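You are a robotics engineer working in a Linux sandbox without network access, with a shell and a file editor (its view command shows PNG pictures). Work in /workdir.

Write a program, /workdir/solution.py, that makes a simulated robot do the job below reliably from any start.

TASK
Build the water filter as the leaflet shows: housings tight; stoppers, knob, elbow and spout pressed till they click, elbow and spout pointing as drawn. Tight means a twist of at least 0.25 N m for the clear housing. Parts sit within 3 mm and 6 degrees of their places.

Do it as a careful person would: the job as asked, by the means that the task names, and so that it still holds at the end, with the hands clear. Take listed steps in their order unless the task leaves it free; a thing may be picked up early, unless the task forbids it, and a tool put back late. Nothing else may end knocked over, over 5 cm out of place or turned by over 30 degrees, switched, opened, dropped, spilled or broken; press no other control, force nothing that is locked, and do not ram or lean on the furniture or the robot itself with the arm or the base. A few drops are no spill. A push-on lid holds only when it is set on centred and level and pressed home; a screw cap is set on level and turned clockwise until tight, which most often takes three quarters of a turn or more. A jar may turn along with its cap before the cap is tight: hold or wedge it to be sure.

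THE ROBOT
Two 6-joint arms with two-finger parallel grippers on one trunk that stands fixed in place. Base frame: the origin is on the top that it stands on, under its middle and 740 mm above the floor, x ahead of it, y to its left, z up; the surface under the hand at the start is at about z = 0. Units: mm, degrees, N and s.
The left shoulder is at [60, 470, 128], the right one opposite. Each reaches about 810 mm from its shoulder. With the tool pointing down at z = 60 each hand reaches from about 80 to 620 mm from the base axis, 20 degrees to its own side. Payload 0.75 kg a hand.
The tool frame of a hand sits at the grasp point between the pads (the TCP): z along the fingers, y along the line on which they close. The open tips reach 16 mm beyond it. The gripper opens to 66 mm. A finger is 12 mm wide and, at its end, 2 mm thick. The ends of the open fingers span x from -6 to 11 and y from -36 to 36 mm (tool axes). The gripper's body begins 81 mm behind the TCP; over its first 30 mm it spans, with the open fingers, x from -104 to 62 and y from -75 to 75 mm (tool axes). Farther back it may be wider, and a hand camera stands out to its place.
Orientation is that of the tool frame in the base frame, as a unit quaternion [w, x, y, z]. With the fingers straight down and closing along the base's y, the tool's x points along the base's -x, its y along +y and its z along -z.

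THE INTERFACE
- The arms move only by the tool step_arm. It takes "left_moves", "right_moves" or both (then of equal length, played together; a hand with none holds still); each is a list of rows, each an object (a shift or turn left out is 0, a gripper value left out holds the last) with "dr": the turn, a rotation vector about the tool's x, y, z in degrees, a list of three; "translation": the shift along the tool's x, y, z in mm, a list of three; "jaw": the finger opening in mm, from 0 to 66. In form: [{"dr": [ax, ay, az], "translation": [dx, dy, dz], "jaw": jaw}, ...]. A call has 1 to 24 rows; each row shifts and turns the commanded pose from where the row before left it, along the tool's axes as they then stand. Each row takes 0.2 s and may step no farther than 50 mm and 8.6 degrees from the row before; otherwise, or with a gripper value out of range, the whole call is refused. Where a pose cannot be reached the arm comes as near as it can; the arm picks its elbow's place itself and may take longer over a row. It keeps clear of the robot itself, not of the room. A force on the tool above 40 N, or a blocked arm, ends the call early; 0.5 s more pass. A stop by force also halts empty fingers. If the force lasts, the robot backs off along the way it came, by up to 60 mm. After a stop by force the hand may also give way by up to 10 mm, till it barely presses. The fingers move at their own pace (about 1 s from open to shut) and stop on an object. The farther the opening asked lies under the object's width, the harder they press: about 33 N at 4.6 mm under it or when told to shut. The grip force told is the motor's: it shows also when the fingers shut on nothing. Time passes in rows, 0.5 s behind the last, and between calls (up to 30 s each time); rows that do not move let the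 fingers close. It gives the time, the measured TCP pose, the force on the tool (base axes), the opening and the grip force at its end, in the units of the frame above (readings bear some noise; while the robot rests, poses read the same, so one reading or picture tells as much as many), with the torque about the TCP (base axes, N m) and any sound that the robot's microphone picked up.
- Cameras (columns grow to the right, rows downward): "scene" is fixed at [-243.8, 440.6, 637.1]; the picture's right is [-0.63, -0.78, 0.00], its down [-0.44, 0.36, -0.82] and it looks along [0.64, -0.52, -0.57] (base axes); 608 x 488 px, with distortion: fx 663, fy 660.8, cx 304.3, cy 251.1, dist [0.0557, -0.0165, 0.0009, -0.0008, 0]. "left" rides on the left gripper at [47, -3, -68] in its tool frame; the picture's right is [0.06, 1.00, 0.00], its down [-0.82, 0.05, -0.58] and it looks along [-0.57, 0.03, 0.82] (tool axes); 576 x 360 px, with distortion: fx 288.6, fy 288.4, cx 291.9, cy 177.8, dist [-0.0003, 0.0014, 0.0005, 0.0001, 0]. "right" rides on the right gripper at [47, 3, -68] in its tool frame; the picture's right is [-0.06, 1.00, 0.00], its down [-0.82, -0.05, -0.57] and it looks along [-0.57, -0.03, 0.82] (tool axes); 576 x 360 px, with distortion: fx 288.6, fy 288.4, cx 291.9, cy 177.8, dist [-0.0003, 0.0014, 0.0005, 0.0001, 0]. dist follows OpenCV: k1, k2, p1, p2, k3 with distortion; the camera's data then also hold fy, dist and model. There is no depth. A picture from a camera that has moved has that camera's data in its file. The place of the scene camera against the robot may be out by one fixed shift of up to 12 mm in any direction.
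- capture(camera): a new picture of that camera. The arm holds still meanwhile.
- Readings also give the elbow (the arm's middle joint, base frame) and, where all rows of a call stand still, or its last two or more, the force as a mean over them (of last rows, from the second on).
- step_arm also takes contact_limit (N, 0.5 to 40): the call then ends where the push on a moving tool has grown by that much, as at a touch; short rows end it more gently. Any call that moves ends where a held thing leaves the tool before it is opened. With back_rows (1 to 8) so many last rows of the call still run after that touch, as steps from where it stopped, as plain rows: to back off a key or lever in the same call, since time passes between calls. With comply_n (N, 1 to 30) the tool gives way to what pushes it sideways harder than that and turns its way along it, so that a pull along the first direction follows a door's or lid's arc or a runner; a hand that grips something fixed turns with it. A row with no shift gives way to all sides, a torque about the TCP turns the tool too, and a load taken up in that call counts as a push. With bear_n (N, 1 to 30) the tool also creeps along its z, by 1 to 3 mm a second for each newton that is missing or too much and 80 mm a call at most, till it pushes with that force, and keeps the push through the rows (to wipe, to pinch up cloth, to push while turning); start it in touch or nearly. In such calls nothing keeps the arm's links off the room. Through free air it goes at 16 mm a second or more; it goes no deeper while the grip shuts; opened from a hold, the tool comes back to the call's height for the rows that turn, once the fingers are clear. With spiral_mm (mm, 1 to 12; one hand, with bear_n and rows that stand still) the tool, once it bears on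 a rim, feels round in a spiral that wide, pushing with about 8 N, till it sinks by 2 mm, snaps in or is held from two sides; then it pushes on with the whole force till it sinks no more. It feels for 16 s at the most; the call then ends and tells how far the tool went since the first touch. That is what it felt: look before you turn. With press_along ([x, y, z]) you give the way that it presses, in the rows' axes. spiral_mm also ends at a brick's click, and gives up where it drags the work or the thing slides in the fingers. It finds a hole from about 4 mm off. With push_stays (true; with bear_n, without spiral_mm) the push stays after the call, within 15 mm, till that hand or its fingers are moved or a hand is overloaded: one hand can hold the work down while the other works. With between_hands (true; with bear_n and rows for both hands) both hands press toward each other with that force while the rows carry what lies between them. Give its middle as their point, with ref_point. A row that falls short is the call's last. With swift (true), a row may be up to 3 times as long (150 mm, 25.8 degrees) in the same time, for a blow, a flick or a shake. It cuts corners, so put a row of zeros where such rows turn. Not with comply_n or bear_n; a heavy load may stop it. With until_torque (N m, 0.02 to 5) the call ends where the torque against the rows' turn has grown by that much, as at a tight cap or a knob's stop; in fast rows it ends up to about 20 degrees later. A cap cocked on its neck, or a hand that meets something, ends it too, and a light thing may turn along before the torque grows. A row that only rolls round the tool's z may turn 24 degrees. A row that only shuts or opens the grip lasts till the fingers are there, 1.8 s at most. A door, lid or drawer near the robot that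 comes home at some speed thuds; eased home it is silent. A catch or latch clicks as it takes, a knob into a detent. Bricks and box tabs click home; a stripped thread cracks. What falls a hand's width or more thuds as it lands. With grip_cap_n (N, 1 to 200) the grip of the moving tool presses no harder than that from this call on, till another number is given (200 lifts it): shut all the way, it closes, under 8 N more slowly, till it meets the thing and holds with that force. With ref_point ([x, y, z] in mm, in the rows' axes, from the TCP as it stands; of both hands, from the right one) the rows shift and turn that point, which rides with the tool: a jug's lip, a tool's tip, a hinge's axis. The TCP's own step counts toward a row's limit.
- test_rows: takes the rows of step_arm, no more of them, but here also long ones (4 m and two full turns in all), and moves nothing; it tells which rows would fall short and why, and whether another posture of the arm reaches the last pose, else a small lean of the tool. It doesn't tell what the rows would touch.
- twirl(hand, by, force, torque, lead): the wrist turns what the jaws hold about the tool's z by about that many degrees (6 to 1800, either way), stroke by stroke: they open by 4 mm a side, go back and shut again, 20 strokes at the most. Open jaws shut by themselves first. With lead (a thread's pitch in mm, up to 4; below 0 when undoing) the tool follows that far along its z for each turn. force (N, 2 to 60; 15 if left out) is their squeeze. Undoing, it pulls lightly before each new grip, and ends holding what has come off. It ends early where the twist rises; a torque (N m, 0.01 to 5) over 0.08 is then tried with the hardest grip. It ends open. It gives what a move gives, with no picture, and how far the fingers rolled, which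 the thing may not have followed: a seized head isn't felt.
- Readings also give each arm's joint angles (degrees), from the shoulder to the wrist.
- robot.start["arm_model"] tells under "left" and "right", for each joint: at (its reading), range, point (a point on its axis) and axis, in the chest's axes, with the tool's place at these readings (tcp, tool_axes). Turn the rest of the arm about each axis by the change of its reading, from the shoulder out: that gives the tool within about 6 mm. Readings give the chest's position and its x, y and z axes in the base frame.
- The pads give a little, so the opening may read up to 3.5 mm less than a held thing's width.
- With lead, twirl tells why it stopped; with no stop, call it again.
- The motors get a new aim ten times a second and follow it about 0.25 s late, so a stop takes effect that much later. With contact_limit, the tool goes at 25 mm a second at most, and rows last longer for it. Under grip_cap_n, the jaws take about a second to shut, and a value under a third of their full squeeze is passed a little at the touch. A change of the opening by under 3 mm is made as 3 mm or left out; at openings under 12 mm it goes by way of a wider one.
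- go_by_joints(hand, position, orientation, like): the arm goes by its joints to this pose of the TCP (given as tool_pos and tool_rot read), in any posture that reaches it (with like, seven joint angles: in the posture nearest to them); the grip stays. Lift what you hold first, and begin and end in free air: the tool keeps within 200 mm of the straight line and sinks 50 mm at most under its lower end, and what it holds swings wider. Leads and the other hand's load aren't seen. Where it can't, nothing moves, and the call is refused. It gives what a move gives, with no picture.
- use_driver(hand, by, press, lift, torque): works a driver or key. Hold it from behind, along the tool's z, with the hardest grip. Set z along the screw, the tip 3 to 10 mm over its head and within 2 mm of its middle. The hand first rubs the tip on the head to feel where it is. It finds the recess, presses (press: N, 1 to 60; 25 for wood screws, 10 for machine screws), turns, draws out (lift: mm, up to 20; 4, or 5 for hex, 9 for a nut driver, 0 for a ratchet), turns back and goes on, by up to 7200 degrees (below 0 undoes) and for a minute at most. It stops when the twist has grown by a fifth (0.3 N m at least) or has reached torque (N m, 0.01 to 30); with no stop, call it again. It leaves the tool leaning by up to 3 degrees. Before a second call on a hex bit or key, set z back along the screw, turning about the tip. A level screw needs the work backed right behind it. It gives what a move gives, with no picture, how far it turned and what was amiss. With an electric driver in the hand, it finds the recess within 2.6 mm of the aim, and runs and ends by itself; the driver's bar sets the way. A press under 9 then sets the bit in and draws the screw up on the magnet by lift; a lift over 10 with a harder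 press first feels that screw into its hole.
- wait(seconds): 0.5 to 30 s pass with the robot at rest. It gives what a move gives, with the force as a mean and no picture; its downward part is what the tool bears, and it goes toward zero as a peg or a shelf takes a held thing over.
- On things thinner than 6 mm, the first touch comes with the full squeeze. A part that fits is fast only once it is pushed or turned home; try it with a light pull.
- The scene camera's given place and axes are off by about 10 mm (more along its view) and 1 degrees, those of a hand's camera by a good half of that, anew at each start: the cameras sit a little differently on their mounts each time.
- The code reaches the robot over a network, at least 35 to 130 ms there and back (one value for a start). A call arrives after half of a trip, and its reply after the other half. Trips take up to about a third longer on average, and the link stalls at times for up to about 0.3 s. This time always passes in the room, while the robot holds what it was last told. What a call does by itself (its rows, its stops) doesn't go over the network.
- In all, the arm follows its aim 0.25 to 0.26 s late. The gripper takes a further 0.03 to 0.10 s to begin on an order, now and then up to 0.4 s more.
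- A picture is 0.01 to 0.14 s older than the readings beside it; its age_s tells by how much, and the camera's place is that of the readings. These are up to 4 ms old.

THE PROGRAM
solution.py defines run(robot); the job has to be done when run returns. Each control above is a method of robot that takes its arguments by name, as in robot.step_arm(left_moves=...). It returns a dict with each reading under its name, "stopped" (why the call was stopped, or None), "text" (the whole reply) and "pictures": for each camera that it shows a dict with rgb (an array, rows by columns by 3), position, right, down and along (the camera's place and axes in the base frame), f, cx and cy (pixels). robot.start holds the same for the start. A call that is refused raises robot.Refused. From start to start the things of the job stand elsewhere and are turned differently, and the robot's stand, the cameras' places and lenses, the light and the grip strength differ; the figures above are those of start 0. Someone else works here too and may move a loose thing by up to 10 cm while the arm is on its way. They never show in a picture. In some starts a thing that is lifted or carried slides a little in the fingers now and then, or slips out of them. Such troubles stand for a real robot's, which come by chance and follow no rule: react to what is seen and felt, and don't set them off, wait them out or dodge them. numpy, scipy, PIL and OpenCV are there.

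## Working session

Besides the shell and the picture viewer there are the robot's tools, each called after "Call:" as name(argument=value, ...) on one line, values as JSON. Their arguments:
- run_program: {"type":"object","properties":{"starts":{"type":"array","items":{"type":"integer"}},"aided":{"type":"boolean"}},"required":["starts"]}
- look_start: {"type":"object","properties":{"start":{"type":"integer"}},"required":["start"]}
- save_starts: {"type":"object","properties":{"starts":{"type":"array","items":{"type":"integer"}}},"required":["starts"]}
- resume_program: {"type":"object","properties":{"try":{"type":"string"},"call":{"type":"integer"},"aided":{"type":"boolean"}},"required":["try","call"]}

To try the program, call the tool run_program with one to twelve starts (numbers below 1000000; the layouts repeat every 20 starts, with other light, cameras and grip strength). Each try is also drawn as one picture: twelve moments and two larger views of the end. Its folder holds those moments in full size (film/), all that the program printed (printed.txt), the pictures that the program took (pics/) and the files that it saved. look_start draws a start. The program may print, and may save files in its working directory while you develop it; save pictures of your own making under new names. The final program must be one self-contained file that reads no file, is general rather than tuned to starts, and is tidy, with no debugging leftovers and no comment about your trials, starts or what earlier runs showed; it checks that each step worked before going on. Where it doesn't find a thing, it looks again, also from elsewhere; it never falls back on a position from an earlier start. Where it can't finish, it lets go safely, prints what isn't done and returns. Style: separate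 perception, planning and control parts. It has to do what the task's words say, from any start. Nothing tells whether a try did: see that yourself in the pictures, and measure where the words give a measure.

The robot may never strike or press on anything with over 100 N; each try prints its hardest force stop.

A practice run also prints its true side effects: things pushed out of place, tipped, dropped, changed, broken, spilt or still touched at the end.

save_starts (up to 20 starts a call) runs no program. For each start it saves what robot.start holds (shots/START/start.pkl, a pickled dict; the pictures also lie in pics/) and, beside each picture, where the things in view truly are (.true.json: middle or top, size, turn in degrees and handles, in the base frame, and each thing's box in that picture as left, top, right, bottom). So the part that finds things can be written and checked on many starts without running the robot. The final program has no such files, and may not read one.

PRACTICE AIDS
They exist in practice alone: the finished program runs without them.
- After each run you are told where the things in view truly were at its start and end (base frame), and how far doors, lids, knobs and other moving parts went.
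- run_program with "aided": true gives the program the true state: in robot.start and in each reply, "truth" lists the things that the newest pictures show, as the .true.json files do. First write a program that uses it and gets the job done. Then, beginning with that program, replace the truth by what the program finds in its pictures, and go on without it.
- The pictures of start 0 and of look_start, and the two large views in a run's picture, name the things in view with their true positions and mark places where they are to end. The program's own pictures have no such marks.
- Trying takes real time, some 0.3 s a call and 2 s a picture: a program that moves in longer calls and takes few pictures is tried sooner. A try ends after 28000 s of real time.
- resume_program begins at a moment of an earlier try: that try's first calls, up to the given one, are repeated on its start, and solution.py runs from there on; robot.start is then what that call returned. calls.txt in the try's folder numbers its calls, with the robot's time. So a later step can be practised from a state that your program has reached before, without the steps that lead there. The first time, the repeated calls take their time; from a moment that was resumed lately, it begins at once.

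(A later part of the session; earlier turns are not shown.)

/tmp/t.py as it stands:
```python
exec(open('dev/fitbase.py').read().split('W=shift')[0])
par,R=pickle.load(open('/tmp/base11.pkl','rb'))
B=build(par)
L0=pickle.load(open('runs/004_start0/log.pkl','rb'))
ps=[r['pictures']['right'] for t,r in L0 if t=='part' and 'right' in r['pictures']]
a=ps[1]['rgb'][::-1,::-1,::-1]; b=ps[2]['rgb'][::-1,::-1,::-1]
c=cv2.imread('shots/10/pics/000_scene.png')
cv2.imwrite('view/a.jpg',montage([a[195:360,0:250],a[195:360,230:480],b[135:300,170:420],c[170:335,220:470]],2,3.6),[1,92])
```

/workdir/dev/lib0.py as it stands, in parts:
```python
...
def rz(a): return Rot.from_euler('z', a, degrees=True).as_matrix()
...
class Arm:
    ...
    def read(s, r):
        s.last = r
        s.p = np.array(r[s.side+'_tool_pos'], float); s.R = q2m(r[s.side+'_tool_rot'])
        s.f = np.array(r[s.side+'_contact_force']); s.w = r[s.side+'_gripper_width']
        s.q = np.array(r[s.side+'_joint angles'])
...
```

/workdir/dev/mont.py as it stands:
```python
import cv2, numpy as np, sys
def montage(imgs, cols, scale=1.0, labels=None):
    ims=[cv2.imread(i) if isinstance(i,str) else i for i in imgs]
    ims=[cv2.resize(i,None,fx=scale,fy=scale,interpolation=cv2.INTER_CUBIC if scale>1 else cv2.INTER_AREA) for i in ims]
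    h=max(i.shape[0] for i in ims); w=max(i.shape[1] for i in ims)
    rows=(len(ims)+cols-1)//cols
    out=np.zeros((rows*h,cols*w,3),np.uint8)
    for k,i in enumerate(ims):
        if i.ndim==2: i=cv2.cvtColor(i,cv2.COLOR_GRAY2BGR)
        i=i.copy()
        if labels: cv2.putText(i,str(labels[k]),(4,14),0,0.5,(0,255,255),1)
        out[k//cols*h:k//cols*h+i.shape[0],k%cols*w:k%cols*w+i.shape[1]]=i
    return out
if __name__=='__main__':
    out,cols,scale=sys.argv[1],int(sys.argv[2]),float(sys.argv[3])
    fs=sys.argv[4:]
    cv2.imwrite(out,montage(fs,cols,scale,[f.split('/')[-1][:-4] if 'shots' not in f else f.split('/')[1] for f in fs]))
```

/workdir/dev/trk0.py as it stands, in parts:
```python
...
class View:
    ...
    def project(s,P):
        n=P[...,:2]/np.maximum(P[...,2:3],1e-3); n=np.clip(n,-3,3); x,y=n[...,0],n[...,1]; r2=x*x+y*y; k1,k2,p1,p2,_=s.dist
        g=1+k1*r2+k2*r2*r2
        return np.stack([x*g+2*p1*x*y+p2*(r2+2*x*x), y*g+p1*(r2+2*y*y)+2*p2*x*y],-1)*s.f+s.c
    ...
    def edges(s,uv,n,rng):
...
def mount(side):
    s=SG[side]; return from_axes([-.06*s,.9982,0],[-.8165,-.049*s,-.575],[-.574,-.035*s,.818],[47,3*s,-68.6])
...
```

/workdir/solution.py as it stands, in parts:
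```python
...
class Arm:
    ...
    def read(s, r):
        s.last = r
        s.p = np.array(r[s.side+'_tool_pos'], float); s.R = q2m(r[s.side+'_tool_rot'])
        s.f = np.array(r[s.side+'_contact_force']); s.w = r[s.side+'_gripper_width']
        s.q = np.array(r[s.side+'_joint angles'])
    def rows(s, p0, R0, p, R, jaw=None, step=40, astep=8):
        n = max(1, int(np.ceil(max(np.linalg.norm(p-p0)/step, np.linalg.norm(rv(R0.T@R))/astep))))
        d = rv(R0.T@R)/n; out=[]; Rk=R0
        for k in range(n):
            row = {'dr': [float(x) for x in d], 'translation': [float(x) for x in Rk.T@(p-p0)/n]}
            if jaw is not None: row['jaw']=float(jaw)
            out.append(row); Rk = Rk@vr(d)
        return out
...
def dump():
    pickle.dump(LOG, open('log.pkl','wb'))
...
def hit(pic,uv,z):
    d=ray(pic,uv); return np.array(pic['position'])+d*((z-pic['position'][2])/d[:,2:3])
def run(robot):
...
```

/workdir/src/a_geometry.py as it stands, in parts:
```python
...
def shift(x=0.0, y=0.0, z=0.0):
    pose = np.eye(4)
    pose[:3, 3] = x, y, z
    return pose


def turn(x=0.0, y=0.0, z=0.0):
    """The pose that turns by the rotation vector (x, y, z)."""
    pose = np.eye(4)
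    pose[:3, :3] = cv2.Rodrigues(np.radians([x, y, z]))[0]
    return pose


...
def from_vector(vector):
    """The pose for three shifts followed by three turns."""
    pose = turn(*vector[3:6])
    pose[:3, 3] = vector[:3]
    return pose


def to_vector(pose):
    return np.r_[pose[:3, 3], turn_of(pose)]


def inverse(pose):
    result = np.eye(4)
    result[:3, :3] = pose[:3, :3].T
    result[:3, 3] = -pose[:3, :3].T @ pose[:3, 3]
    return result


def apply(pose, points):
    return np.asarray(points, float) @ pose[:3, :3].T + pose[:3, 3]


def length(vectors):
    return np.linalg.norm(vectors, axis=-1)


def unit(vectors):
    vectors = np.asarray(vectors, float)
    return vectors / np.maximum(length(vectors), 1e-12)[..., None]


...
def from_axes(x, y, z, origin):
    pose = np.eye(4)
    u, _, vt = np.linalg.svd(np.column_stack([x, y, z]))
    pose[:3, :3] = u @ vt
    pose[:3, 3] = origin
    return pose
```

```bash
cd /workdir && cat dev/lib0.py dev/kin0.py > /tmp/t.py; cat >> /tmp/t.py <<'E'
L=pickle.load(open('runs/006_start11/log.pkl','rb'))
J=[0,1,3,4,5,6]
C=np.array([l[3][J] for l in L]); Q=np.array([np.array(l[4]['right_joint angles'])[J] for l in L])
big=[i for i in range(1,len(L)) if L[i][0]=='big']
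for j in range(6):
    d=(C[big,j]-C[np.array(big)-1,j]); e=(Q-C)[big,j]
    print(j,'up',e[d>4].mean().round(2),e[d>4].std().round(2),'down',e[d<-4].mean().round(2),e[d<-4].std().round(2))
for i in list(range(8,14))+list(range(60,len(L))):
    l=L[i]; print(l[0][:2],np.round(rz(-57)@(l[4]['right_tool_pos']-l[1]),1),np.round(Q[i]-C[i],1), np.round(rz(-57)@l[4]['right_contact_force']))
E
python3 /tmp/t.py
```

```text
0 up 0.1 0.25 down -0.12 0.31
1 up -0.76 0.31 down 0.12 0.37
2 up 0.28 0.47 down 0.79 0.53
3 up -0.19 0.6 down 0.29 0.51
4 up -0.26 0.31 down 0.18 0.35
5 up -0.22 0.41 down 0.21 0.4
bi [-3.7  1.7 -0.6] [-0.2 -0.8  0.9  0.4 -0.4  0.2] [-7.  1. -2.]
bi [-2.3 -1.5 -1. ] [ 0.1 -0.5  0.8 -0.6 -0.3  0.4] [-7. -2. -5.]
st [-2.3 -0.9 -0.7] [ 0.1 -0.5  0.7 -0.4 -0.3  0.2] [-9. -1. -5.]
st [-2.3 -0.9 -0.7] [ 0.1 -0.5  0.7 -0.4 -0.3  0.2] [-8. -1. -4.]
bi [-3.1  0.5  1.6] [ 0.3 -0.4  0.1 -1.1  0.4  0.8] [-10.   0.  -2.]
bi [-1.4 -0.6  1.3] [-0.1 -0.7  1.   0.  -0.8 -0.3] [-14.  -1.  -5.]
bi [ 0.9  1.9 -0.7] [ 0.4  0.5 -0.5 -0.3  0.3  0.8] [ 5. -0.  1.]
bi [0.9 1.7 5.4] [ 0.3 -0.1 -0.8 -0.2  0.5  0.5] [2. 1. 3.]
sm [-0.4  1.6  4.8] [ 0.3 -0.4 -0.2 -0.2  0.2  0.5] [-4. -1.  1.]
sm [-1.6  1.7  2.6] [ 0.3 -0.5  0.3 -0.2  0.1  0.5] [-10.   1.  -2.]
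sm [-2.5  1.4  2.3] [ 0.3 -0.6  0.5 -0.2 -0.1  0.5] [-11.   0.  -2.]
sm [-2.8  1.7  2.9] [ 0.3 -0.8  0.7 -0.2 -0.1  0.5] [-11.   1.  -3.]
sm [-3.2  1.4  2.7] [ 0.3 -0.7  0.7 -0.2 -0.2  0.4] [-9.  1. -2.]
sm [-3.3  1.3  2.2] [ 0.3 -0.8  0.9 -0.2 -0.3  0.4] [-12.   1.  -3.]
sm [-3.   1.2  2. ] [ 0.3 -0.7  0.8 -0.2 -0.3  0.4] [-11.   1.  -4.]
sm [-1.6  0.7  2. ] [ 0.2 -0.4  0.4 -0.2 -0.1  0.3] [ 2. -0.  2.]
sm [-0.6  0.1  1.3] [ 0.2 -0.1  0.  -0.2  0.   0.3] [ 6. -0.  2.]
sm [-0.5  0.2 -1.4] [ 0.2  0.2  0.1 -0.2 -0.   0.3] [ 9. -0.  4.]
sm [-0.5  0.2 -3.2] [ 0.1  0.5  0.  -0.2  0.1  0.3] [11. -1.  2.]
sm [ 0.1  0.1 -5.1] [ 0.1  0.8 -0.1 -0.2  0.1  0.3] [12. -0.  1.]
sm [-0.5  0.2 -6.4] [ 0.1  0.8  0.1 -0.2 -0.1  0.3] [14. -1.  1.]
sm [-0.3  0.1 -6.6] [ 0.1  0.8  0.2 -0.2 -0.2  0.2] [14. -0.  0.]
sm [-0.1 -0.1 -6. ] [ 0.1  0.8  0.1 -0.2 -0.   0.2] [14. -0.  2.]
sm [-0.2  0.2 -6.5] [ 0.1  0.8  0.1 -0.2 -0.1  0.2] [14.  0.  1.]
sm [-0.2  0.1 -5.8] [ 0.1  0.7  0.  -0.2  0.1  0.2] [14. -0.  1.]
sm [-0.2 -1.1 -5.8] [-0.   0.7  0.  -0.2 -0.   0.2] [12. -0.  0.]
sm [-0.6 -1.  -6. ] [-0.   0.7  0.1 -0.2 -0.   0.2] [14.  0.  0.]
sm [-0.6 -1.  -5.9] [-0.   0.7  0.1 -0.2 -0.   0.2] [ 5. -0. -2.]
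sm [-0.6 -0.4 -6. ] [ 0.1  0.7  0.1 -0.2 -0.   0.3] [12.  0. -1.]
sm [-0.8 -1.  -5.7] [-0.   0.7  0.1 -0.2 -0.   0.2] [12. -0.  1.]
sm [-0.7 -1.9 -5.7] [-0.1  0.7  0.1 -0.2 -0.   0.1] [12.  0.  1.]
sm [-0.8 -1.2 -5.9] [-0.   0.7  0.1 -0.2 -0.   0.2] [11. -1.  0.]
sm [-0.8  0.3 -5.9] [ 0.2  0.7  0.1 -0.2 -0.   0.4] [12. -0.  1.]
sm [-0.9  1.7 -6.1] [ 0.4  0.7  0.2 -0.2 -0.   0.6] [15.  0.  0.]
sm [-0.8  1.3 -5.9] [ 0.3  0.7  0.2 -0.2 -0.   0.5] [12.  1.  1.]
sm [-1.   0.7 -6. ] [ 0.2  0.7  0.2 -0.2 -0.   0.4] [10.  0. -2.]
sm [-0.6  0.3 -6. ] [ 0.2  0.7  0.2 -0.2 -0.   0.3] [10.  0. -1.]
sm [-0.7  1.3 -6. ] [ 0.3  0.7  0.2 -0.2 -0.   0.4] [10. -0. -2.]
sm [-0.8  0.3 -5.8] [ 0.2  0.6  0.2 -0.2 -0.   0.3] [ 9.  0. -2.]
sm [-0.8  1.2 -6. ] [ 0.3  0.6  0.2 -0.2 -0.   0.4] [ 8.  0. -2.]
sm [-0.8  0.  -5.6] [ 0.2  0.7  0.2 -0.2 -0.   0.3] [ 9. -0. -1.]
sm [-0.8  0.9 -5.8] [ 0.3  0.7  0.2 -0.2 -0.   0.4] [ 9.  0. -2.]
sm [-1.   0.2 -7.3] [ 0.2  0.8  0.4 -0.2 -0.2  0.3] [ 6. -0. -4.]
sm [-1.6  0.2 -8.7] [ 0.2  0.8  0.6 -0.2 -0.4  0.3] [ 4. -0. -5.]
sm [-2.1  0.1 -9.1] [ 0.2  0.8  0.8 -0.2 -0.2  0.3] [ 2.  0. -5.]
sm [-2.   0.3 -9.5] [ 0.2  0.8  0.7 -0.2 -0.3  0.3] [ 2. -0. -6.]
sm [-2.3 -0.  -9.4] [ 0.2  0.8  0.6 -0.2 -0.2  0.3] [ 4. -0. -6.]
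sm [-2.2  0.1 -8.6] [ 0.2  0.8  0.5 -0.2 -0.   0.3] [ 3.  1. -5.]
sm [-1.7 -0.  -9. ] [ 0.2  0.8  0.6 -0.2 -0.2  0.3] [ 3. -0. -6.]
sm [-1.7 -0.  -7.5] [ 0.2  0.8  0.3 -0.2  0.1  0.3] [ 3. -1. -4.]
sm [-1.2 -0.  -6. ] [ 0.2  0.8  0.1 -0.2  0.2  0.3] [ 7.  0. -2.]
sm [-0.5  0.1 -4.6] [ 0.2  0.7 -0.1 -0.2  0.3  0.3] [11.  1. -0.]
sm [-0.1  0.3 -3.9] [ 0.2  0.7 -0.2 -0.2  0.2  0.3] [12. -1.  2.]
sm [-0.6  0.  -5. ] [ 0.2  0.6  0.  -0.2  0.   0.3] [13.  0.  1.]
sm [-0.1  0.1 -4. ] [ 0.2  0.6 -0.1 -0.2 -0.   0.3] [11.  1.  2.]
sm [-0.3  0.3 -3.8] [ 0.2  0.5  0.  -0.2 -0.   0.3] [12. -1.  2.]
sm [ 0.2  0.4 -2.3] [ 0.2  0.5 -0.2 -0.2  0.1  0.3] [10.  1.  2.]
sm [-0.3  0.3 -2.5] [ 0.2  0.4 -0.1 -0.2  0.1  0.3] [10.  0.  2.]
sm [-0.6  0.1 -2.5] [ 0.2  0.4 -0.  -0.2  0.2  0.3] [11.  0.  2.]
```

```bash
cd /workdir && cat > dev/fitfinger.py <<'E'
exec(open('dev/trk0.py').read())
from scipy.optimize import least_squares
L=pickle.load(open('runs/005_start11/log.pkl','rb'))
J=[l for l in L if l[0]=='jaw']
MT={'right':mount('right')@from_vector([3.05,3.97,-4.52,-0.19,-0.22,-0.22]),'left':mount('left')@from_vector([2.24,-0.28,-1.3,0.49,0.29,0.27])}
V=[View(l[3]) for l in J]; jaw=[l[2][l[1]+'_gripper_width'] for l in J]
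def tri(obs):
    def f(p): return np.concatenate([V[k].project(apply(inverse(MT['right']),[p[0],s*(jaw[k]/2+p[1]),p[2]]))-(u-576*(k%3),v-360*(k//3)) for k,s,u,v in obs])
    r=least_squares(f,[0,0,0]); return r.x, abs(r.fun).max()
print('tip near',tri([(0,-1,185,120),(0,1,386,108),(3,-1,247,477),(3,1,322,472)]))
print('tip far',tri([(0,-1,191,146),(0,1,383,135),(3,-1,250,503),(3,1,320,498)]))
print('hole tip',tri([(2,-1,1181,290),(3,-1,82,643)]))
# voxel carving for the mask
g=np.stack(np.meshgrid(np.arange(-45,46,1.),np.arange(0,60,1.),np.arange(-70,20,1.),indexing='ij'),-1); P=g.reshape(-1,3); keep=np.ones(len(P),bool); seen=np.zeros(len(P),int)
for v,l,j in zip(V,J,jaw):
    dark=(v.im.mean(2)<(98 if l[1]=='right' else 85)).astype(np.uint8)
    for s in (-1,1):
        pc=apply(inverse(MT[l[1]]),np.c_[P[:,0],s*(j/2+P[:,1]),P[:,2]]); uv=np.round(v.project(pc)).astype(int)
        ins=(pc[:,2]>5)&(uv[:,0]>=0)&(uv[:,0]<576)&(uv[:,1]>=0)&(uv[:,1]<360)
        keep[ins]&=dark[uv[ins,1],uv[ins,0]]>0; seen+=ins
K=P[keep&(seen>6)]
for z in range(18,-50,-4):
    k=K[K[:,2]==z]
    if len(k): print(z,[(y,int(k[k[:,1]==y][:,0].min()),int(k[k[:,1]==y][:,0].max())) for y in (1,4,8,12,16,20,25,30,40) if (k[:,1]==y).any()])
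cv2.imwrite('view/a.jpg',montage([np.uint8(255*(J[i][3]['rgb'][:,:,::-1]/255)**.6) for i in (6,8,10,11)],2,1.4),[1,90])
E
python3 dev/fitfinger.py
```

```text
tip near (array([ 7.15,  1.2 , 18.52]), np.float64(2.608899615606248))
tip far (array([-1.3 ,  0.52, 15.42]), np.float64(2.067414785436654))
hole tip (array([ 19.59,   6.77, -55.66]), np.float64(2.6182996945063906))
18 [(4, -7, 4), (8, -15, 2), (12, -20, 0), (16, -27, -3), (20, -34, -5), (25, -43, -8), (30, -45, -11), (40, -45, -16)]
14 [(1, -2, 8), (4, -8, 6), (8, -14, 4), (12, -21, 2), (16, -28, -1), (20, -35, -3), (25, -43, -6), (30, -45, -9), (40, -45, -14)]
10 [(1, -1, 9), (4, -9, 8), (8, -16, 6), (12, -22, 3), (16, -30, 1), (20, -36, -1), (25, -44, -4), (30, -45, -7), (40, -45, -12)]
6 [(1, 1, 11), (4, -9, 10), (8, -16, 8), (12, -23, 5), (16, -30, 3), (20, -37, 1), (25, -45, -2), (30, -45, -5), (40, -45, -11)]
2 [(1, 4, 12), (4, -10, 11), (8, -17, 9), (12, -24, 7), (16, -31, 5), (20, -41, 3), (25, -45, -1), (30, -45, -3), (40, -45, -9)]
-2 [(1, 4, 13), (4, -11, 13), (8, -19, 11), (12, -25, 9), (16, -31, 7), (20, -39, 4), (25, -45, 1), (30, -45, -1), (40, -45, -8)]
-6 [(1, 6, 15), (4, -12, 14), (8, -19, 13), (12, -25, 11), (16, -33, 9), (20, -39, 6), (25, -45, 3), (30, -45, 1), (40, -45, -6)]
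-10 [(1, 9, 16), (4, -12, 15), (8, -20, 14), (12, -28, 13), (16, -32, 10), (20, -39, 8), (25, -45, 5), (30, -44, 3), (40, -45, -4)]
-14 [(1, 11, 17), (4, -13, 16), (8, -21, 16), (12, -27, 14), (16, -33, 12), (20, -41, 10), (25, -45, 7), (30, -39, 4), (40, -45, -2)]
-18 [(1, 12, 18), (4, -12, 18), (8, -21, 17), (12, -28, 16), (16, -35, 14), (20, -43, 12), (25, -45, 9), (30, -33, 6), (40, -45, 0)]
-22 [(1, 14, 20), (4, -11, 19), (8, -21, 18), (12, -29, 17), (16, -36, 16), (20, -43, 14), (25, -45, 11), (30, -45, 7), (40, -45, 4)]
-26 [(1, 15, 21), (4, -11, 20), (8, -22, 19), (12, -30, 18), (16, -37, 17), (20, -43, 16), (25, -45, 13), (30, -45, 8), (40, -45, 8)]
-30 [(1, 18, 22), (4, -8, 21), (8, -23, 21), (12, -30, 19), (16, -37, 19), (20, -43, 17), (25, -45, 14), (30, -45, 11), (40, -45, 12)]
-34 [(1, 20, 23), (4, -7, 23), (8, -24, 21), (12, -31, 21), (16, -37, 20), (20, -44, 19), (25, -45, 15), (30, -45, 16), (40, -45, 14)]
-38 [(1, 21, 25), (4, 0, 24), (8, -24, 23), (12, -31, 22), (16, -41, 21), (20, -40, 18), (25, -40, 19), (30, -40, 20), (40, -39, 13)]
-42 [(1, 25, 26), (4, 16, 26), (8, -25, 25), (12, -31, 24), (16, -31, 23), (20, -31, 23), (25, -31, 23), (30, -30, 22), (40, -30, 10)]
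-46 [(1, 27, 28), (4, 26, 27), (8, -22, 26), (12, -22, 26), (16, -21, 26), (20, -21, 26), (25, -21, 26), (30, -20, 20), (40, -20, 5)]
```

View /workdir/view/a.jpg

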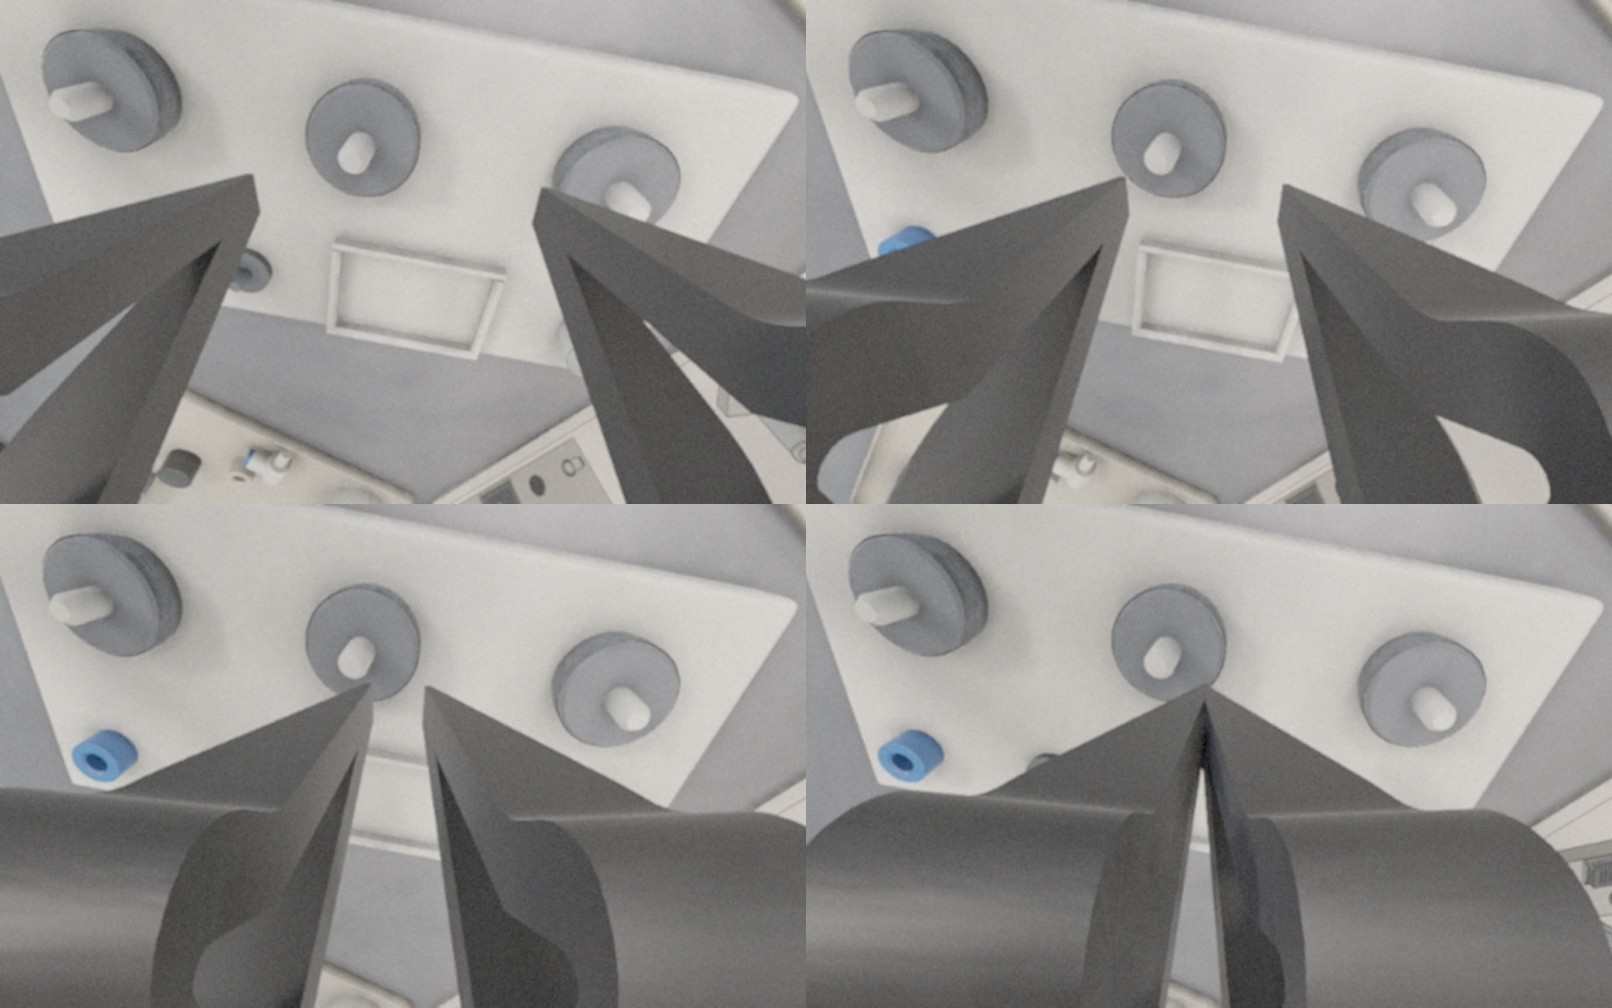

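```bash
cd /workdir && cat > dev/fitfinger2.py <<'E'
exec(open('dev/fitfinger.py').read().split("print('tip near'")[0])
# hand-picked starting lines per picture: (picture, side, line, p0, p1)
H=[(0,-1,0,(180,121),(10,170)),(0,1,0,(392,109),(570,147)),(0,-1,1,(186,124),(190,142)),(0,1,1,(386,112),(383,131)),(0,-1,2,(190,152),(108,355)),(0,1,2,(385,141),(472,355)),
(2,-1,0,(224,119),(10,186)),(2,1,0,(346,112),(500,159)),(2,-1,1,(231,122),(233,140)),(2,1,1,(340,115),(339,134)),(2,-1,2,(232,150),(181,355)),(2,1,2,(340,144),(398,355)),
(4,-1,0,(258,118),(110,180)),(4,1,0,(309,116),(440,166)),(4,-1,1,(266,120),(267,138)),(4,1,1,(303,118),(304,136)),(4,-1,2,(267,148),(240,355)),(4,1,2,(305,146),(340,355))]
for k,s,l,a,b in [(6,-1,0,(244,175),(10,234)),(6,1,0,(550,189),(795,283)),(6,-1,1,(252,180),(258,206)),(6,1,1,(540,192),(534,217)),(6,-1,2,(256,220),(141,498)),(6,1,2,(536,232),(625,498)),
 (8,-1,0,(310,180),(10,279)),(8,1,0,(486,187),(760,310)),(8,-1,1,(319,183),(322,209)),(8,1,1,(476,190),(473,215)),(8,-1,2,(320,224),(242,498)),(8,1,2,(474,230),(525,498)),
 (10,-1,0,(362,182),(130,277)),(10,1,0,(434,186),(680,305)),(10,-1,1,(371,186),(373,211)),(10,1,1,(425,188),(423,213)),(10,-1,2,(372,225),(322,498)),(10,1,2,(424,228),(446,498))]:
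    H.append((k,s,l,np.array(a)/1.4,np.array(b)/1.4))
O=[]
for k,s,l,a,b in H:
    a,b=np.array(a,float),np.array(b,float); t=np.linspace(0,1,30); uv=a+np.outer(t,b-a); n=np.tile(unit([a[1]-b[1],b[0]-a[0]]),(30,1))
    off,w=V[k].edges(uv,n,4); c=least_squares(lambda c:w*(c[0]+c[1]*t-off),[0,0],loss='cauchy',f_scale=.4).x
    O.append((k,s,l,np.array([a+c[0]*n[0],b+(c[0]+c[1])*n[0]])))
def lines(x):
    return [((x[0],x[1],15),(x[2],x[3],-20)),((7,x[4],x[5]),(-2,x[6],x[7])),((x[8],x[9],15),(x[10],x[11],-50))]
def f(x):
    r=[]
    for k,s,l,uv in O:
        side=J[k][1]; M=from_vector(x[12:18] if side=='right' else x[18:24])@MT[side]
        p=V[k].project(apply(inverse(M),[[q[0],s*(jaw[k]/2*(1+x[24])+q[1]),q[2]] for q in lines(x)[l]])); n=unit([p[0,1]-p[1,1],p[1,0]-p[0,0]])
        r+=list((uv-p[0])@n/.25)
    sd=[.3,.3,.7,.1,.1,2]
    return np.r_[r,x[12:24]/(sd+sd),x[24]/.02,(x[5]-x[7])/.3]
s=least_squares(f,[7,1,15,12,0,16,0,16,-2,0,-15,4]+[0]*13); print(np.round(s.x,3).tolist(), np.std(s.fun[:-14])*.25); print(np.sqrt(np.diag(np.linalg.inv(s.jac.T@s.jac))))
print(np.array(lines(s.x)))
E
python3 dev/fitfinger2.py
```

```text
[8.465, 2.177, 15.594, 17.456, -0.045, 15.787, -0.135, 15.566, -1.705, -0.05, -25.366, 6.6, -0.143, -0.245, 0.32, -0.004, 0.043, 0.227, 0.143, 0.099, -0.321, -0.103, -0.039, 0.431, 0.006] 0.17795712090020624
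[0.47 0.84 0.46 0.79 0.04 1.71 0.05 1.71 1.51 0.18 1.51 0.18 0.21 0.11 0.5  0.04 0.08 0.04 0.21 0.02 0.5  0.04 0.08 0.05 0.02]
[[[  8.47   2.18  15.  ]
  [ 15.59  17.46 -20.  ]]

 [[  7.    -0.05  15.79]
  [ -2.    -0.13  15.57]]

 [[ -1.7   -0.05  15.  ]
  [-25.37   6.6  -50.  ]]]
```

```bash
cd /workdir
cat > src/d_kinematics.py <<'E'


# =============================================================================
# Kinematics: where a hand truly is for given joint readings, and the reverse.
# =============================================================================

JOINT_AXES = (2, 1, 1, 2, 1, 2)
JOINT_SHIFTS = np.array([(0, 0, 0), (0, 0, 0), (60, 0, 300), (0, 0, 200), (0, 0, 100), (0, 0, 199.7)])
REAL_JOINTS = [0, 1, 3, 4, 5, 6]


def chain(root, joints):
    """The poses of the six links (the last is the tool) for one or many rows of joint angles."""
    joints = np.radians(joints)
    poses = []
    for k, axis in enumerate(JOINT_AXES):
        link = np.tile(shift(*JOINT_SHIFTS[k]), joints.shape[:-1] + (1, 1))
        i, j = (axis + 1) % 3, (axis + 2) % 3
        link[..., i, i] = link[..., j, j] = np.cos(joints[..., k])
        link[..., j, i] = np.sin(joints[..., k])
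        link[..., i, j] = -link[..., j, i]
        poses.append((poses[-1] if poses else root) @ link)
    return poses


def solve_chain(root, tools):
    """Joint angles (elbow up, wrist bent down) for tool poses; not a number where out of reach."""
    tools = inverse(root) @ tools
    upper, fore, hand = length(JOINT_SHIFTS[2]), JOINT_SHIFTS[3:5, 2].sum(), JOINT_SHIFTS[5, 2]
    crank = np.arctan2(JOINT_SHIFTS[2, 0], JOINT_SHIFTS[2, 2])
    wrist = tools[..., :3, 3] - hand * tools[..., :3, 2]
    span = length(wrist)
    span = np.where((span < upper + fore) & (span > 50), span, np.nan)
    waist = np.arctan2(wrist[..., 1], wrist[..., 0])
    shoulder = (np.arctan2(length(wrist[..., :2]), wrist[..., 2]) - crank
                - np.arccos((upper ** 2 + span ** 2 - fore ** 2) / (2 * upper * span)))
    elbow = np.pi + crank - np.arccos((upper ** 2 + fore ** 2 - span ** 2) / (2 * upper * fore))
    zero = np.zeros_like(waist)
    forearm = chain(np.eye(4), np.degrees(np.stack([waist, shoulder, elbow, zero, zero, zero], -1)))[2]
    rest = np.swapaxes(forearm[..., :3, :3], -1, -2) @ tools[..., :3, :3]
    return np.degrees(np.stack([waist, shoulder, elbow, np.arctan2(rest[..., 1, 2], rest[..., 0, 2]),
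                                np.arccos(np.clip(rest[..., 2, 2], -1, 1)),
                                np.arctan2(rest[..., 2, 1], -rest[..., 2, 0])], -1))


class ArmModel:
    """One arm with its hand camera. Root, joint offsets and camera mount are found by calibration."""

    def __init__(self, side, start):
        data = start["arm_model"][side]
        sense = np.sign(data["axis"][0][2])
        self.side = side
        self.signs = np.array([sense, 1, 1, sense, 1, sense])
        self.limits = np.sort(np.array(data["range"])[REAL_JOINTS] * self.signs[:, None], axis=1)
        self.nominal_root = shift(*np.round(np.add(start["chest position"], data["point"][1])))
        self.nominal_mount = inverse(self.read_tool(start)) @ given_camera_pose(start["pictures"][side])
        self.set_errors(np.zeros(18))

    def set_errors(self, errors):
        self.errors = errors
        self.root = self.nominal_root @ from_vector(errors[:6])
        self.offsets = errors[6:12]
        self.mount = self.nominal_mount @ from_vector(errors[12:])

    def read_tool(self, reply):
        pose = shift(*reply[self.side + "_tool_pos"])
        pose[:3, :3] = Rotation.from_quat(np.roll(reply[self.side + "_tool_rot"], -1)).as_matrix()
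        return pose

    def read_joints(self, reply):
        """The joint readings, made finer by the reading of the tool's pose."""
        joints = np.array(reply[self.side + "_joint angles"])[REAL_JOINTS] * self.signs
        links = chain(self.nominal_root, joints)
        weights = np.repeat([1 / 0.15, 1 / 0.05], 3)
        slope = joint_motions(links, links[-1]) * weights[:, None]
        miss = to_vector(inverse(links[-1]) @ self.read_tool(reply)) * weights
        return joints + np.linalg.solve(slope.T @ slope + np.eye(6) / 0.035 ** 2, slope.T @ miss)

    def links(self, joints):
        return chain(self.root, joints + self.offsets)

    def tool(self, joints):
        return self.links(joints)[-1]

    def nominal_tool(self, joints):
        """The tool's pose as the robot reads it and is told it."""
        return chain(self.nominal_root, joints)[-1]

    def joints_for(self, tools):
        return solve_chain(self.root, tools) - self.offsets


def joint_motions(links, frame):
    """Columns: the small motion, in this frame, that one degree of each joint gives the hand."""
    return np.column_stack([carry_motion(inverse(frame) @ link)[:, 3 + axis]
                            for link, axis in zip(links, JOINT_AXES)])


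def given_camera_pose(picture):
    return from_axes(picture["right"], picture["down"], picture["along"], picture["position"])
E
cat >> src/a_geometry.py <<'E'


def carry_motion(pose):
    """The matrix that carries a small motion (three shifts, three turns) out of this pose's frame."""
    matrix = np.kron(np.eye(2), pose[:3, :3])
    matrix[:3, 3:] = np.radians(np.cross(pose[:3, 3], pose[:3, :3].T).T)
    return matrix
E
cat src/a_geometry.py src/d_kinematics.py > solution.py; cat >> solution.py <<'E'
import pickle
LOG=[]
DOWN=turn(y=180)
def run(robot):
    M=ArmModel('right',robot.start)
    robot.step_arm(left_moves=[{'translation':[0,40,0]}]*6)
    S=dict(q=M.read_joints(robot.start)); S['aim']=S['q'].copy()
    rng=np.random.default_rng(1)
    def send(aims,tag,**kw):
        P=M.nominal_tool(np.array([S['aim']]+list(aims))); rows=[]
        for a,b in zip(P,P[1:]):
            v=to_vector(inverse(a)@b); rows.append({'translation':v[:3].tolist(),'dr':v[3:].tolist()})
        r=robot.step_arm(right_moves=rows,**kw); q=M.read_joints(r)
        LOG.append(dict(tag=tag,a0=S['aim'],q0=S['q'],a=aims[-1],q=q,n=len(aims),f=r['right_contact_force'],m=r['right_moment'],text=r['text'],t=r['time']))
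        S['aim']=aims[-1]; S['q']=q
        if r['stopped']: print(r['stopped'])
    def to(a,n,tag,**kw): send([S['aim']+(a-S['aim'])*(k+1)/n for k in range(n)],tag,**kw)
    for p,R in (((300,-150,170),turn(z=50)),((260,-10,170),turn(z=60)@turn(y=-25)),((360,-330,220),turn(z=80)@turn(y=-25)),((280,0,180),turn(z=20))):
        q0=M.joints_for(shift(*p)@R@DOWN); to(q0,16,'big')
        for n in (1,4):
            for k in range(22):
                to(q0+rng.uniform(-1,1,6)*[1,1.8,1.5,1.5,1.2,1.5],n,'small')
    pickle.dump(LOG,open('log.pkl','wb'))
E
```

```text
(no output)
```

Call:
run_program(starts=[11,6], aided=true)

```text
start 11: the program ran to its end; ended at 215 s after 181 calls; force stops 0; side effects: none; picture: runs/007_start11/film.png
truly, at the start (base frame, mm): filter base middle [293.0, 7.0, 33.0], turned 26.0 degrees; seal ring middle [266.0, 374.0, 14.0], turned -90.0 degrees; sediment cartridge middle [443.0, 206.0, 49.0], turned -90.0 degrees; seal ring middle [266.0, 290.0, 14.0], turned -90.0 degrees; carbon cartridge middle [443.0, 374.0, 49.0], turned -90.0 degrees; seal ring middle [266.0, 206.0, 14.0], turned -90.0 degrees; ceramic cartridge middle [443.0, 290.0, 49.0], turned -90.0 degrees; drip catcher middle [263.0, -390.0, 14.0], turned -90.0 degrees; green stopper middle [363.0, 374.0, 13.0], turned -90.0 degrees; clear housing middle [446.0, -266.0, 72.0], turned -90.0 degrees; green stopper middle [334.0, 327.0, 13.0], turned 64.0 degrees; clear housing middle [446.0, -350.0, 72.0], turned -90.0 degrees; green stopper middle [331.0, 231.0, 13.0], turned -13.0 degrees; clear housing middle [446.0, -434.0, 72.0], turned -90.0 degrees; inlet elbow middle [353.0, -245.0, 12.0], turned 6.0 degrees; valve knob middle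 [298.0, -312.0, 13.0], turned 121.0 degrees
truly, at the end (base frame, mm): filter base middle [293.0, 7.0, 33.0], turned 26.0 degrees; seal ring middle [266.0, 374.0, 14.0], turned -90.0 degrees; sediment cartridge middle [443.0, 206.0, 49.0], turned -90.0 degrees; seal ring middle [266.0, 290.0, 14.0], turned -90.0 degrees; carbon cartridge middle [443.0, 374.0, 49.0], turned -90.0 degrees; seal ring middle [266.0, 206.0, 14.0], turned -90.0 degrees; ceramic cartridge middle [443.0, 290.0, 49.0], turned -90.0 degrees; green stopper middle [363.0, 374.0, 13.0], turned -90.0 degrees; clear housing middle [446.0, -266.0, 72.0], turned -90.0 degrees; green stopper middle [334.0, 327.0, 13.0], turned 64.0 degrees; clear housing middle [446.0, -350.0, 72.0], turned -90.0 degrees; green stopper middle [331.0, 231.0, 13.0], turned -13.0 degrees; clear housing middle [446.0, -434.0, 72.0], turned -90.0 degrees; inlet elbow middle [353.0, -245.0, 12.0], turned 6.0 degrees; valve knob middle [298.0, -312.0, 13.0], turned 121.0 degrees; spout middle [360.0, -394.0, 80.0], turned -90.0 degrees

start 6: the program ran to its end; ended at 206 s after 181 calls; force stops 0; side effects: none; picture: runs/007_start6/film.png
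truly, at the start (base frame, mm): filter base middle [282.0, -28.0, 33.0], turned 7.0 degrees; seal ring middle [266.0, 374.0, 14.0], turned -90.0 degrees; sediment cartridge middle [443.0, 206.0, 49.0], turned -90.0 degrees; seal ring middle [266.0, 290.0, 14.0], turned -90.0 degrees; carbon cartridge middle [443.0, 374.0, 49.0], turned -90.0 degrees; seal ring middle [266.0, 206.0, 14.0], turned -90.0 degrees; ceramic cartridge middle [443.0, 290.0, 49.0], turned -90.0 degrees; drip catcher middle [285.0, -413.0, 14.0], turned 144.0 degrees; green stopper middle [363.0, 374.0, 13.0], turned -90.0 degrees; clear housing middle [446.0, -266.0, 72.0], turned -90.0 degrees; green stopper middle [363.0, 290.0, 13.0], turned -90.0 degrees; clear housing middle [446.0, -350.0, 72.0], turned -90.0 degrees; green stopper middle [384.0, 225.0, 13.0], turned -143.0 degrees; clear housing middle [446.0, -434.0, 72.0], turned -90.0 degrees; inlet elbow middle [327.0, -292.0, 12.0], turned -113.0 degrees; valve knob middle [298.0, -249.0, 13.0], turned -155.0 degrees
truly, at the end (base frame, mm): filter base middle [282.0, -28.0, 33.0], turned 7.0 degrees; seal ring middle [266.0, 374.0, 14.0], turned -90.0 degrees; sediment cartridge middle [443.0, 206.0, 49.0], turned -90.0 degrees; seal ring middle [266.0, 290.0, 14.0], turned -90.0 degrees; carbon cartridge middle [443.0, 374.0, 49.0], turned -90.0 degrees; seal ring middle [266.0, 206.0, 14.0], turned -90.0 degrees; ceramic cartridge middle [443.0, 290.0, 49.0], turned -90.0 degrees; drip catcher middle [285.0, -413.0, 14.0], turned 144.0 degrees; green stopper middle [363.0, 374.0, 13.0], turned -90.0 degrees; clear housing middle [446.0, -266.0, 72.0], turned -90.0 degrees; green stopper middle [363.0, 290.0, 13.0],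 turned -90.0 degrees; clear housing middle [446.0, -350.0, 72.0], turned -90.0 degrees; green stopper middle [384.0, 225.0, 13.0], turned -143.0 degrees; clear housing middle [446.0, -434.0, 72.0], turned -90.0 degrees; inlet elbow middle [327.0, -292.0, 12.0], turned -113.0 degrees; valve knob middle [298.0, -249.0, 13.0], turned -155.0 degrees
```

```bash
cd /workdir && cat > /tmp/t.py <<'E'
exec(open('dev/trk0.py').read())
ims=[]
for st in (11,6):
  L=pickle.load(open(f'runs/007_start{st}/log.pkl','rb'))
  for blk in (0,3):
    for j in range(6):
        im=np.full((260,300,3),255,np.uint8)
        px=lambda x,y:(int(150+x*50),int(130-y*100))
        for g in (-1,-.5,0,.5,1): cv2.line(im,px(-3,g),px(3,g),(200,200,200))
        cv2.line(im,px(-2,-2),px(2,2),(200,200,200)); cv2.line(im,px(0,-2),px(0,2),(200,200,200))
        for l in L[blk*45+1:blk*45+45]: cv2.circle(im,px((l['a']-l['q0'])[j],(l['a']-l['q'])[j]),3,(0,0,255) if l['n']==1 else (255,0,0),-1)
        ims.append(im)
cv2.imwrite('view/a.jpg',montage(ims,6,.85))
E
python3 /tmp/t.py
```

```text
(no output)
```

View /workdir/view/a.jpg

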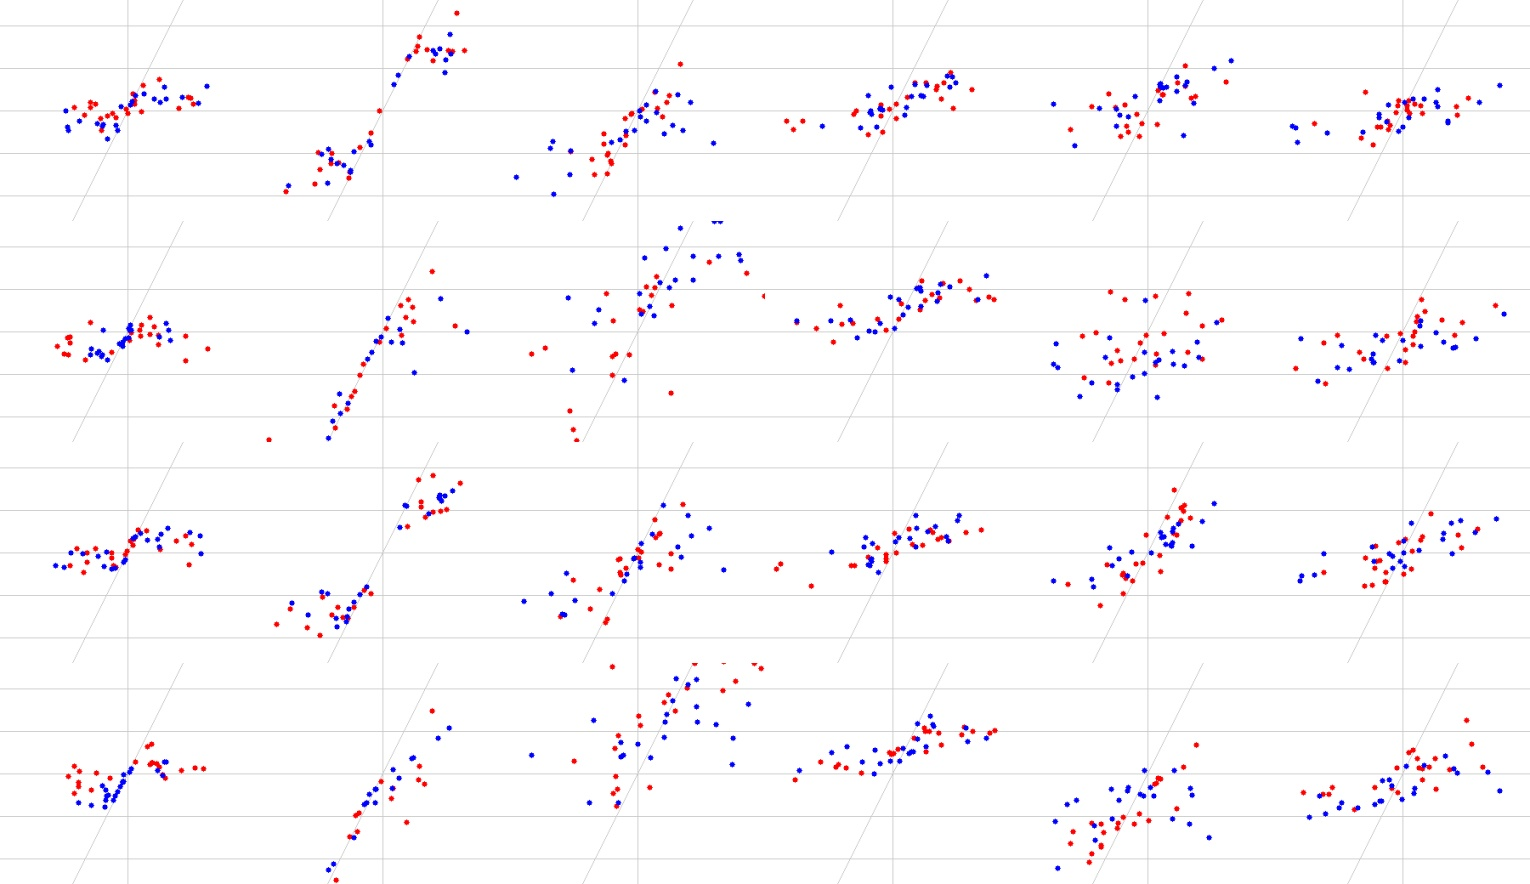

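```bash
cd /workdir && python3 - <<'E'
s=open('solution.py').read()
s=s[:s.index("    for p,R in (((300")]+'''
    PLAY=np.array([0.13,0.7,0.35,0.2,0.2,0.15])
    for p,R in (((300,-150,150),turn(z=50)),((260,-10,150),turn(z=60)@turn(y=-25)),((280,-10,170),turn(z=20))):
      for mode in ('A','B','C'):
        T=shift(*p)@R@DOWN
        to(M.joints_for(shift(-20,-30,30)@T),12,'big'); to(M.joints_for(T),4,'big')
        bias=np.zeros(6); last=M.joints_for(T)
        for dz in (0,0,0,0,10,20,25,25,25,27,29,31,33,35,37):
            g=M.joints_for(shift(z=-dz)@T); q0=S['q']; d=g-q0
            if mode=='A': a=S['aim']+d
            elif mode=='B': a=g+bias+PLAY*np.clip(d/0.1,-1,1)
            else: a=S['aim']+(g-last)+0.6*(last-q0)
            to(a,2,mode); last=g
            if mode=='B':
                moved=abs(S['q']-q0)>0.06
                bias+=np.where(moved,0.6*(a-S['q']-PLAY*np.sign(S['q']-q0)-bias),0.5*(g-S['q']))
            LOG[-1].update(dz=dz,err=(M.tool(S['q'])-M.tool(g))[:3,3],g=g)
    pickle.dump(LOG,open('log.pkl','wb'))
'''
open('solution.py','w').write(s)
E
cat > /tmp/t.py <<'E'
exec(open('dev/trk0.py').read())
L=[l for l in pickle.load(open(sys.argv[1]+'/log.pkl','rb')) if l['tag']!='big']
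for k in range(0,len(L),15):
    e=np.array([apply(turn(z=-58),l['err']) for l in L[k:k+15]])
    for i,n in enumerate('rtz'): print(L[k]['tag'],n,' '.join('%5.1f'%x for x in e[:,i]))
E
```

```text
(no output)
```

Call:
run_program(starts=[11], aided=true)

```text
start 11: the program ran to its end; ended at 179 s after 154 calls; force stops 0; side effects: none; picture: runs/008_start11/film.png
truly, at the start (base frame, mm): filter base middle [293.0, 7.0, 33.0], turned 26.0 degrees; seal ring middle [266.0, 374.0, 14.0], turned -90.0 degrees; sediment cartridge middle [443.0, 206.0, 49.0], turned -90.0 degrees; seal ring middle [266.0, 290.0, 14.0], turned -90.0 degrees; carbon cartridge middle [443.0, 374.0, 49.0], turned -90.0 degrees; seal ring middle [266.0, 206.0, 14.0], turned -90.0 degrees; ceramic cartridge middle [443.0, 290.0, 49.0], turned -90.0 degrees; drip catcher middle [263.0, -390.0, 14.0], turned -90.0 degrees; green stopper middle [363.0, 374.0, 13.0], turned -90.0 degrees; clear housing middle [446.0, -266.0, 72.0], turned -90.0 degrees; green stopper middle [334.0, 327.0, 13.0], turned 64.0 degrees; clear housing middle [446.0, -350.0, 72.0], turned -90.0 degrees; green stopper middle [331.0, 231.0, 13.0], turned -13.0 degrees; clear housing middle [446.0, -434.0, 72.0], turned -90.0 degrees; inlet elbow middle [353.0, -245.0, 12.0], turned 6.0 degrees; valve knob middle [298.0, -312.0, 13.0], turned 121.0 degrees
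truly, at the end (base frame, mm): filter base middle [293.0, 7.0, 33.0], turned 26.0 degrees; seal ring middle [266.0, 374.0, 14.0], turned -90.0 degrees; sediment cartridge middle [443.0, 206.0, 49.0], turned -90.0 degrees; seal ring middle [266.0, 290.0, 14.0], turned -90.0 degrees; carbon cartridge middle [443.0, 374.0, 49.0], turned -90.0 degrees; seal ring middle [266.0, 206.0, 14.0], turned -90.0 degrees; ceramic cartridge middle [443.0, 290.0, 49.0], turned -90.0 degrees; green stopper middle [363.0, 374.0, 13.0], turned -90.0 degrees; clear housing middle [446.0, -266.0, 72.0], turned -90.0 degrees; green stopper middle [334.0, 327.0, 13.0], turned 64.0 degrees; clear housing middle [446.0, -350.0, 72.0], turned -90.0 degrees; green stopper middle [331.0, 231.0, 13.0], turned -13.0 degrees; clear housing middle [446.0, -434.0, 72.0], turned -90.0 degrees; inlet elbow middle [353.0, -245.0, 12.0], turned 6.0 degrees; spout middle [360.0, -394.0, 80.0], turned -90.0 degrees; parts tray middle [348.0, 290.0, 6.0], turned -90.0 degrees
```

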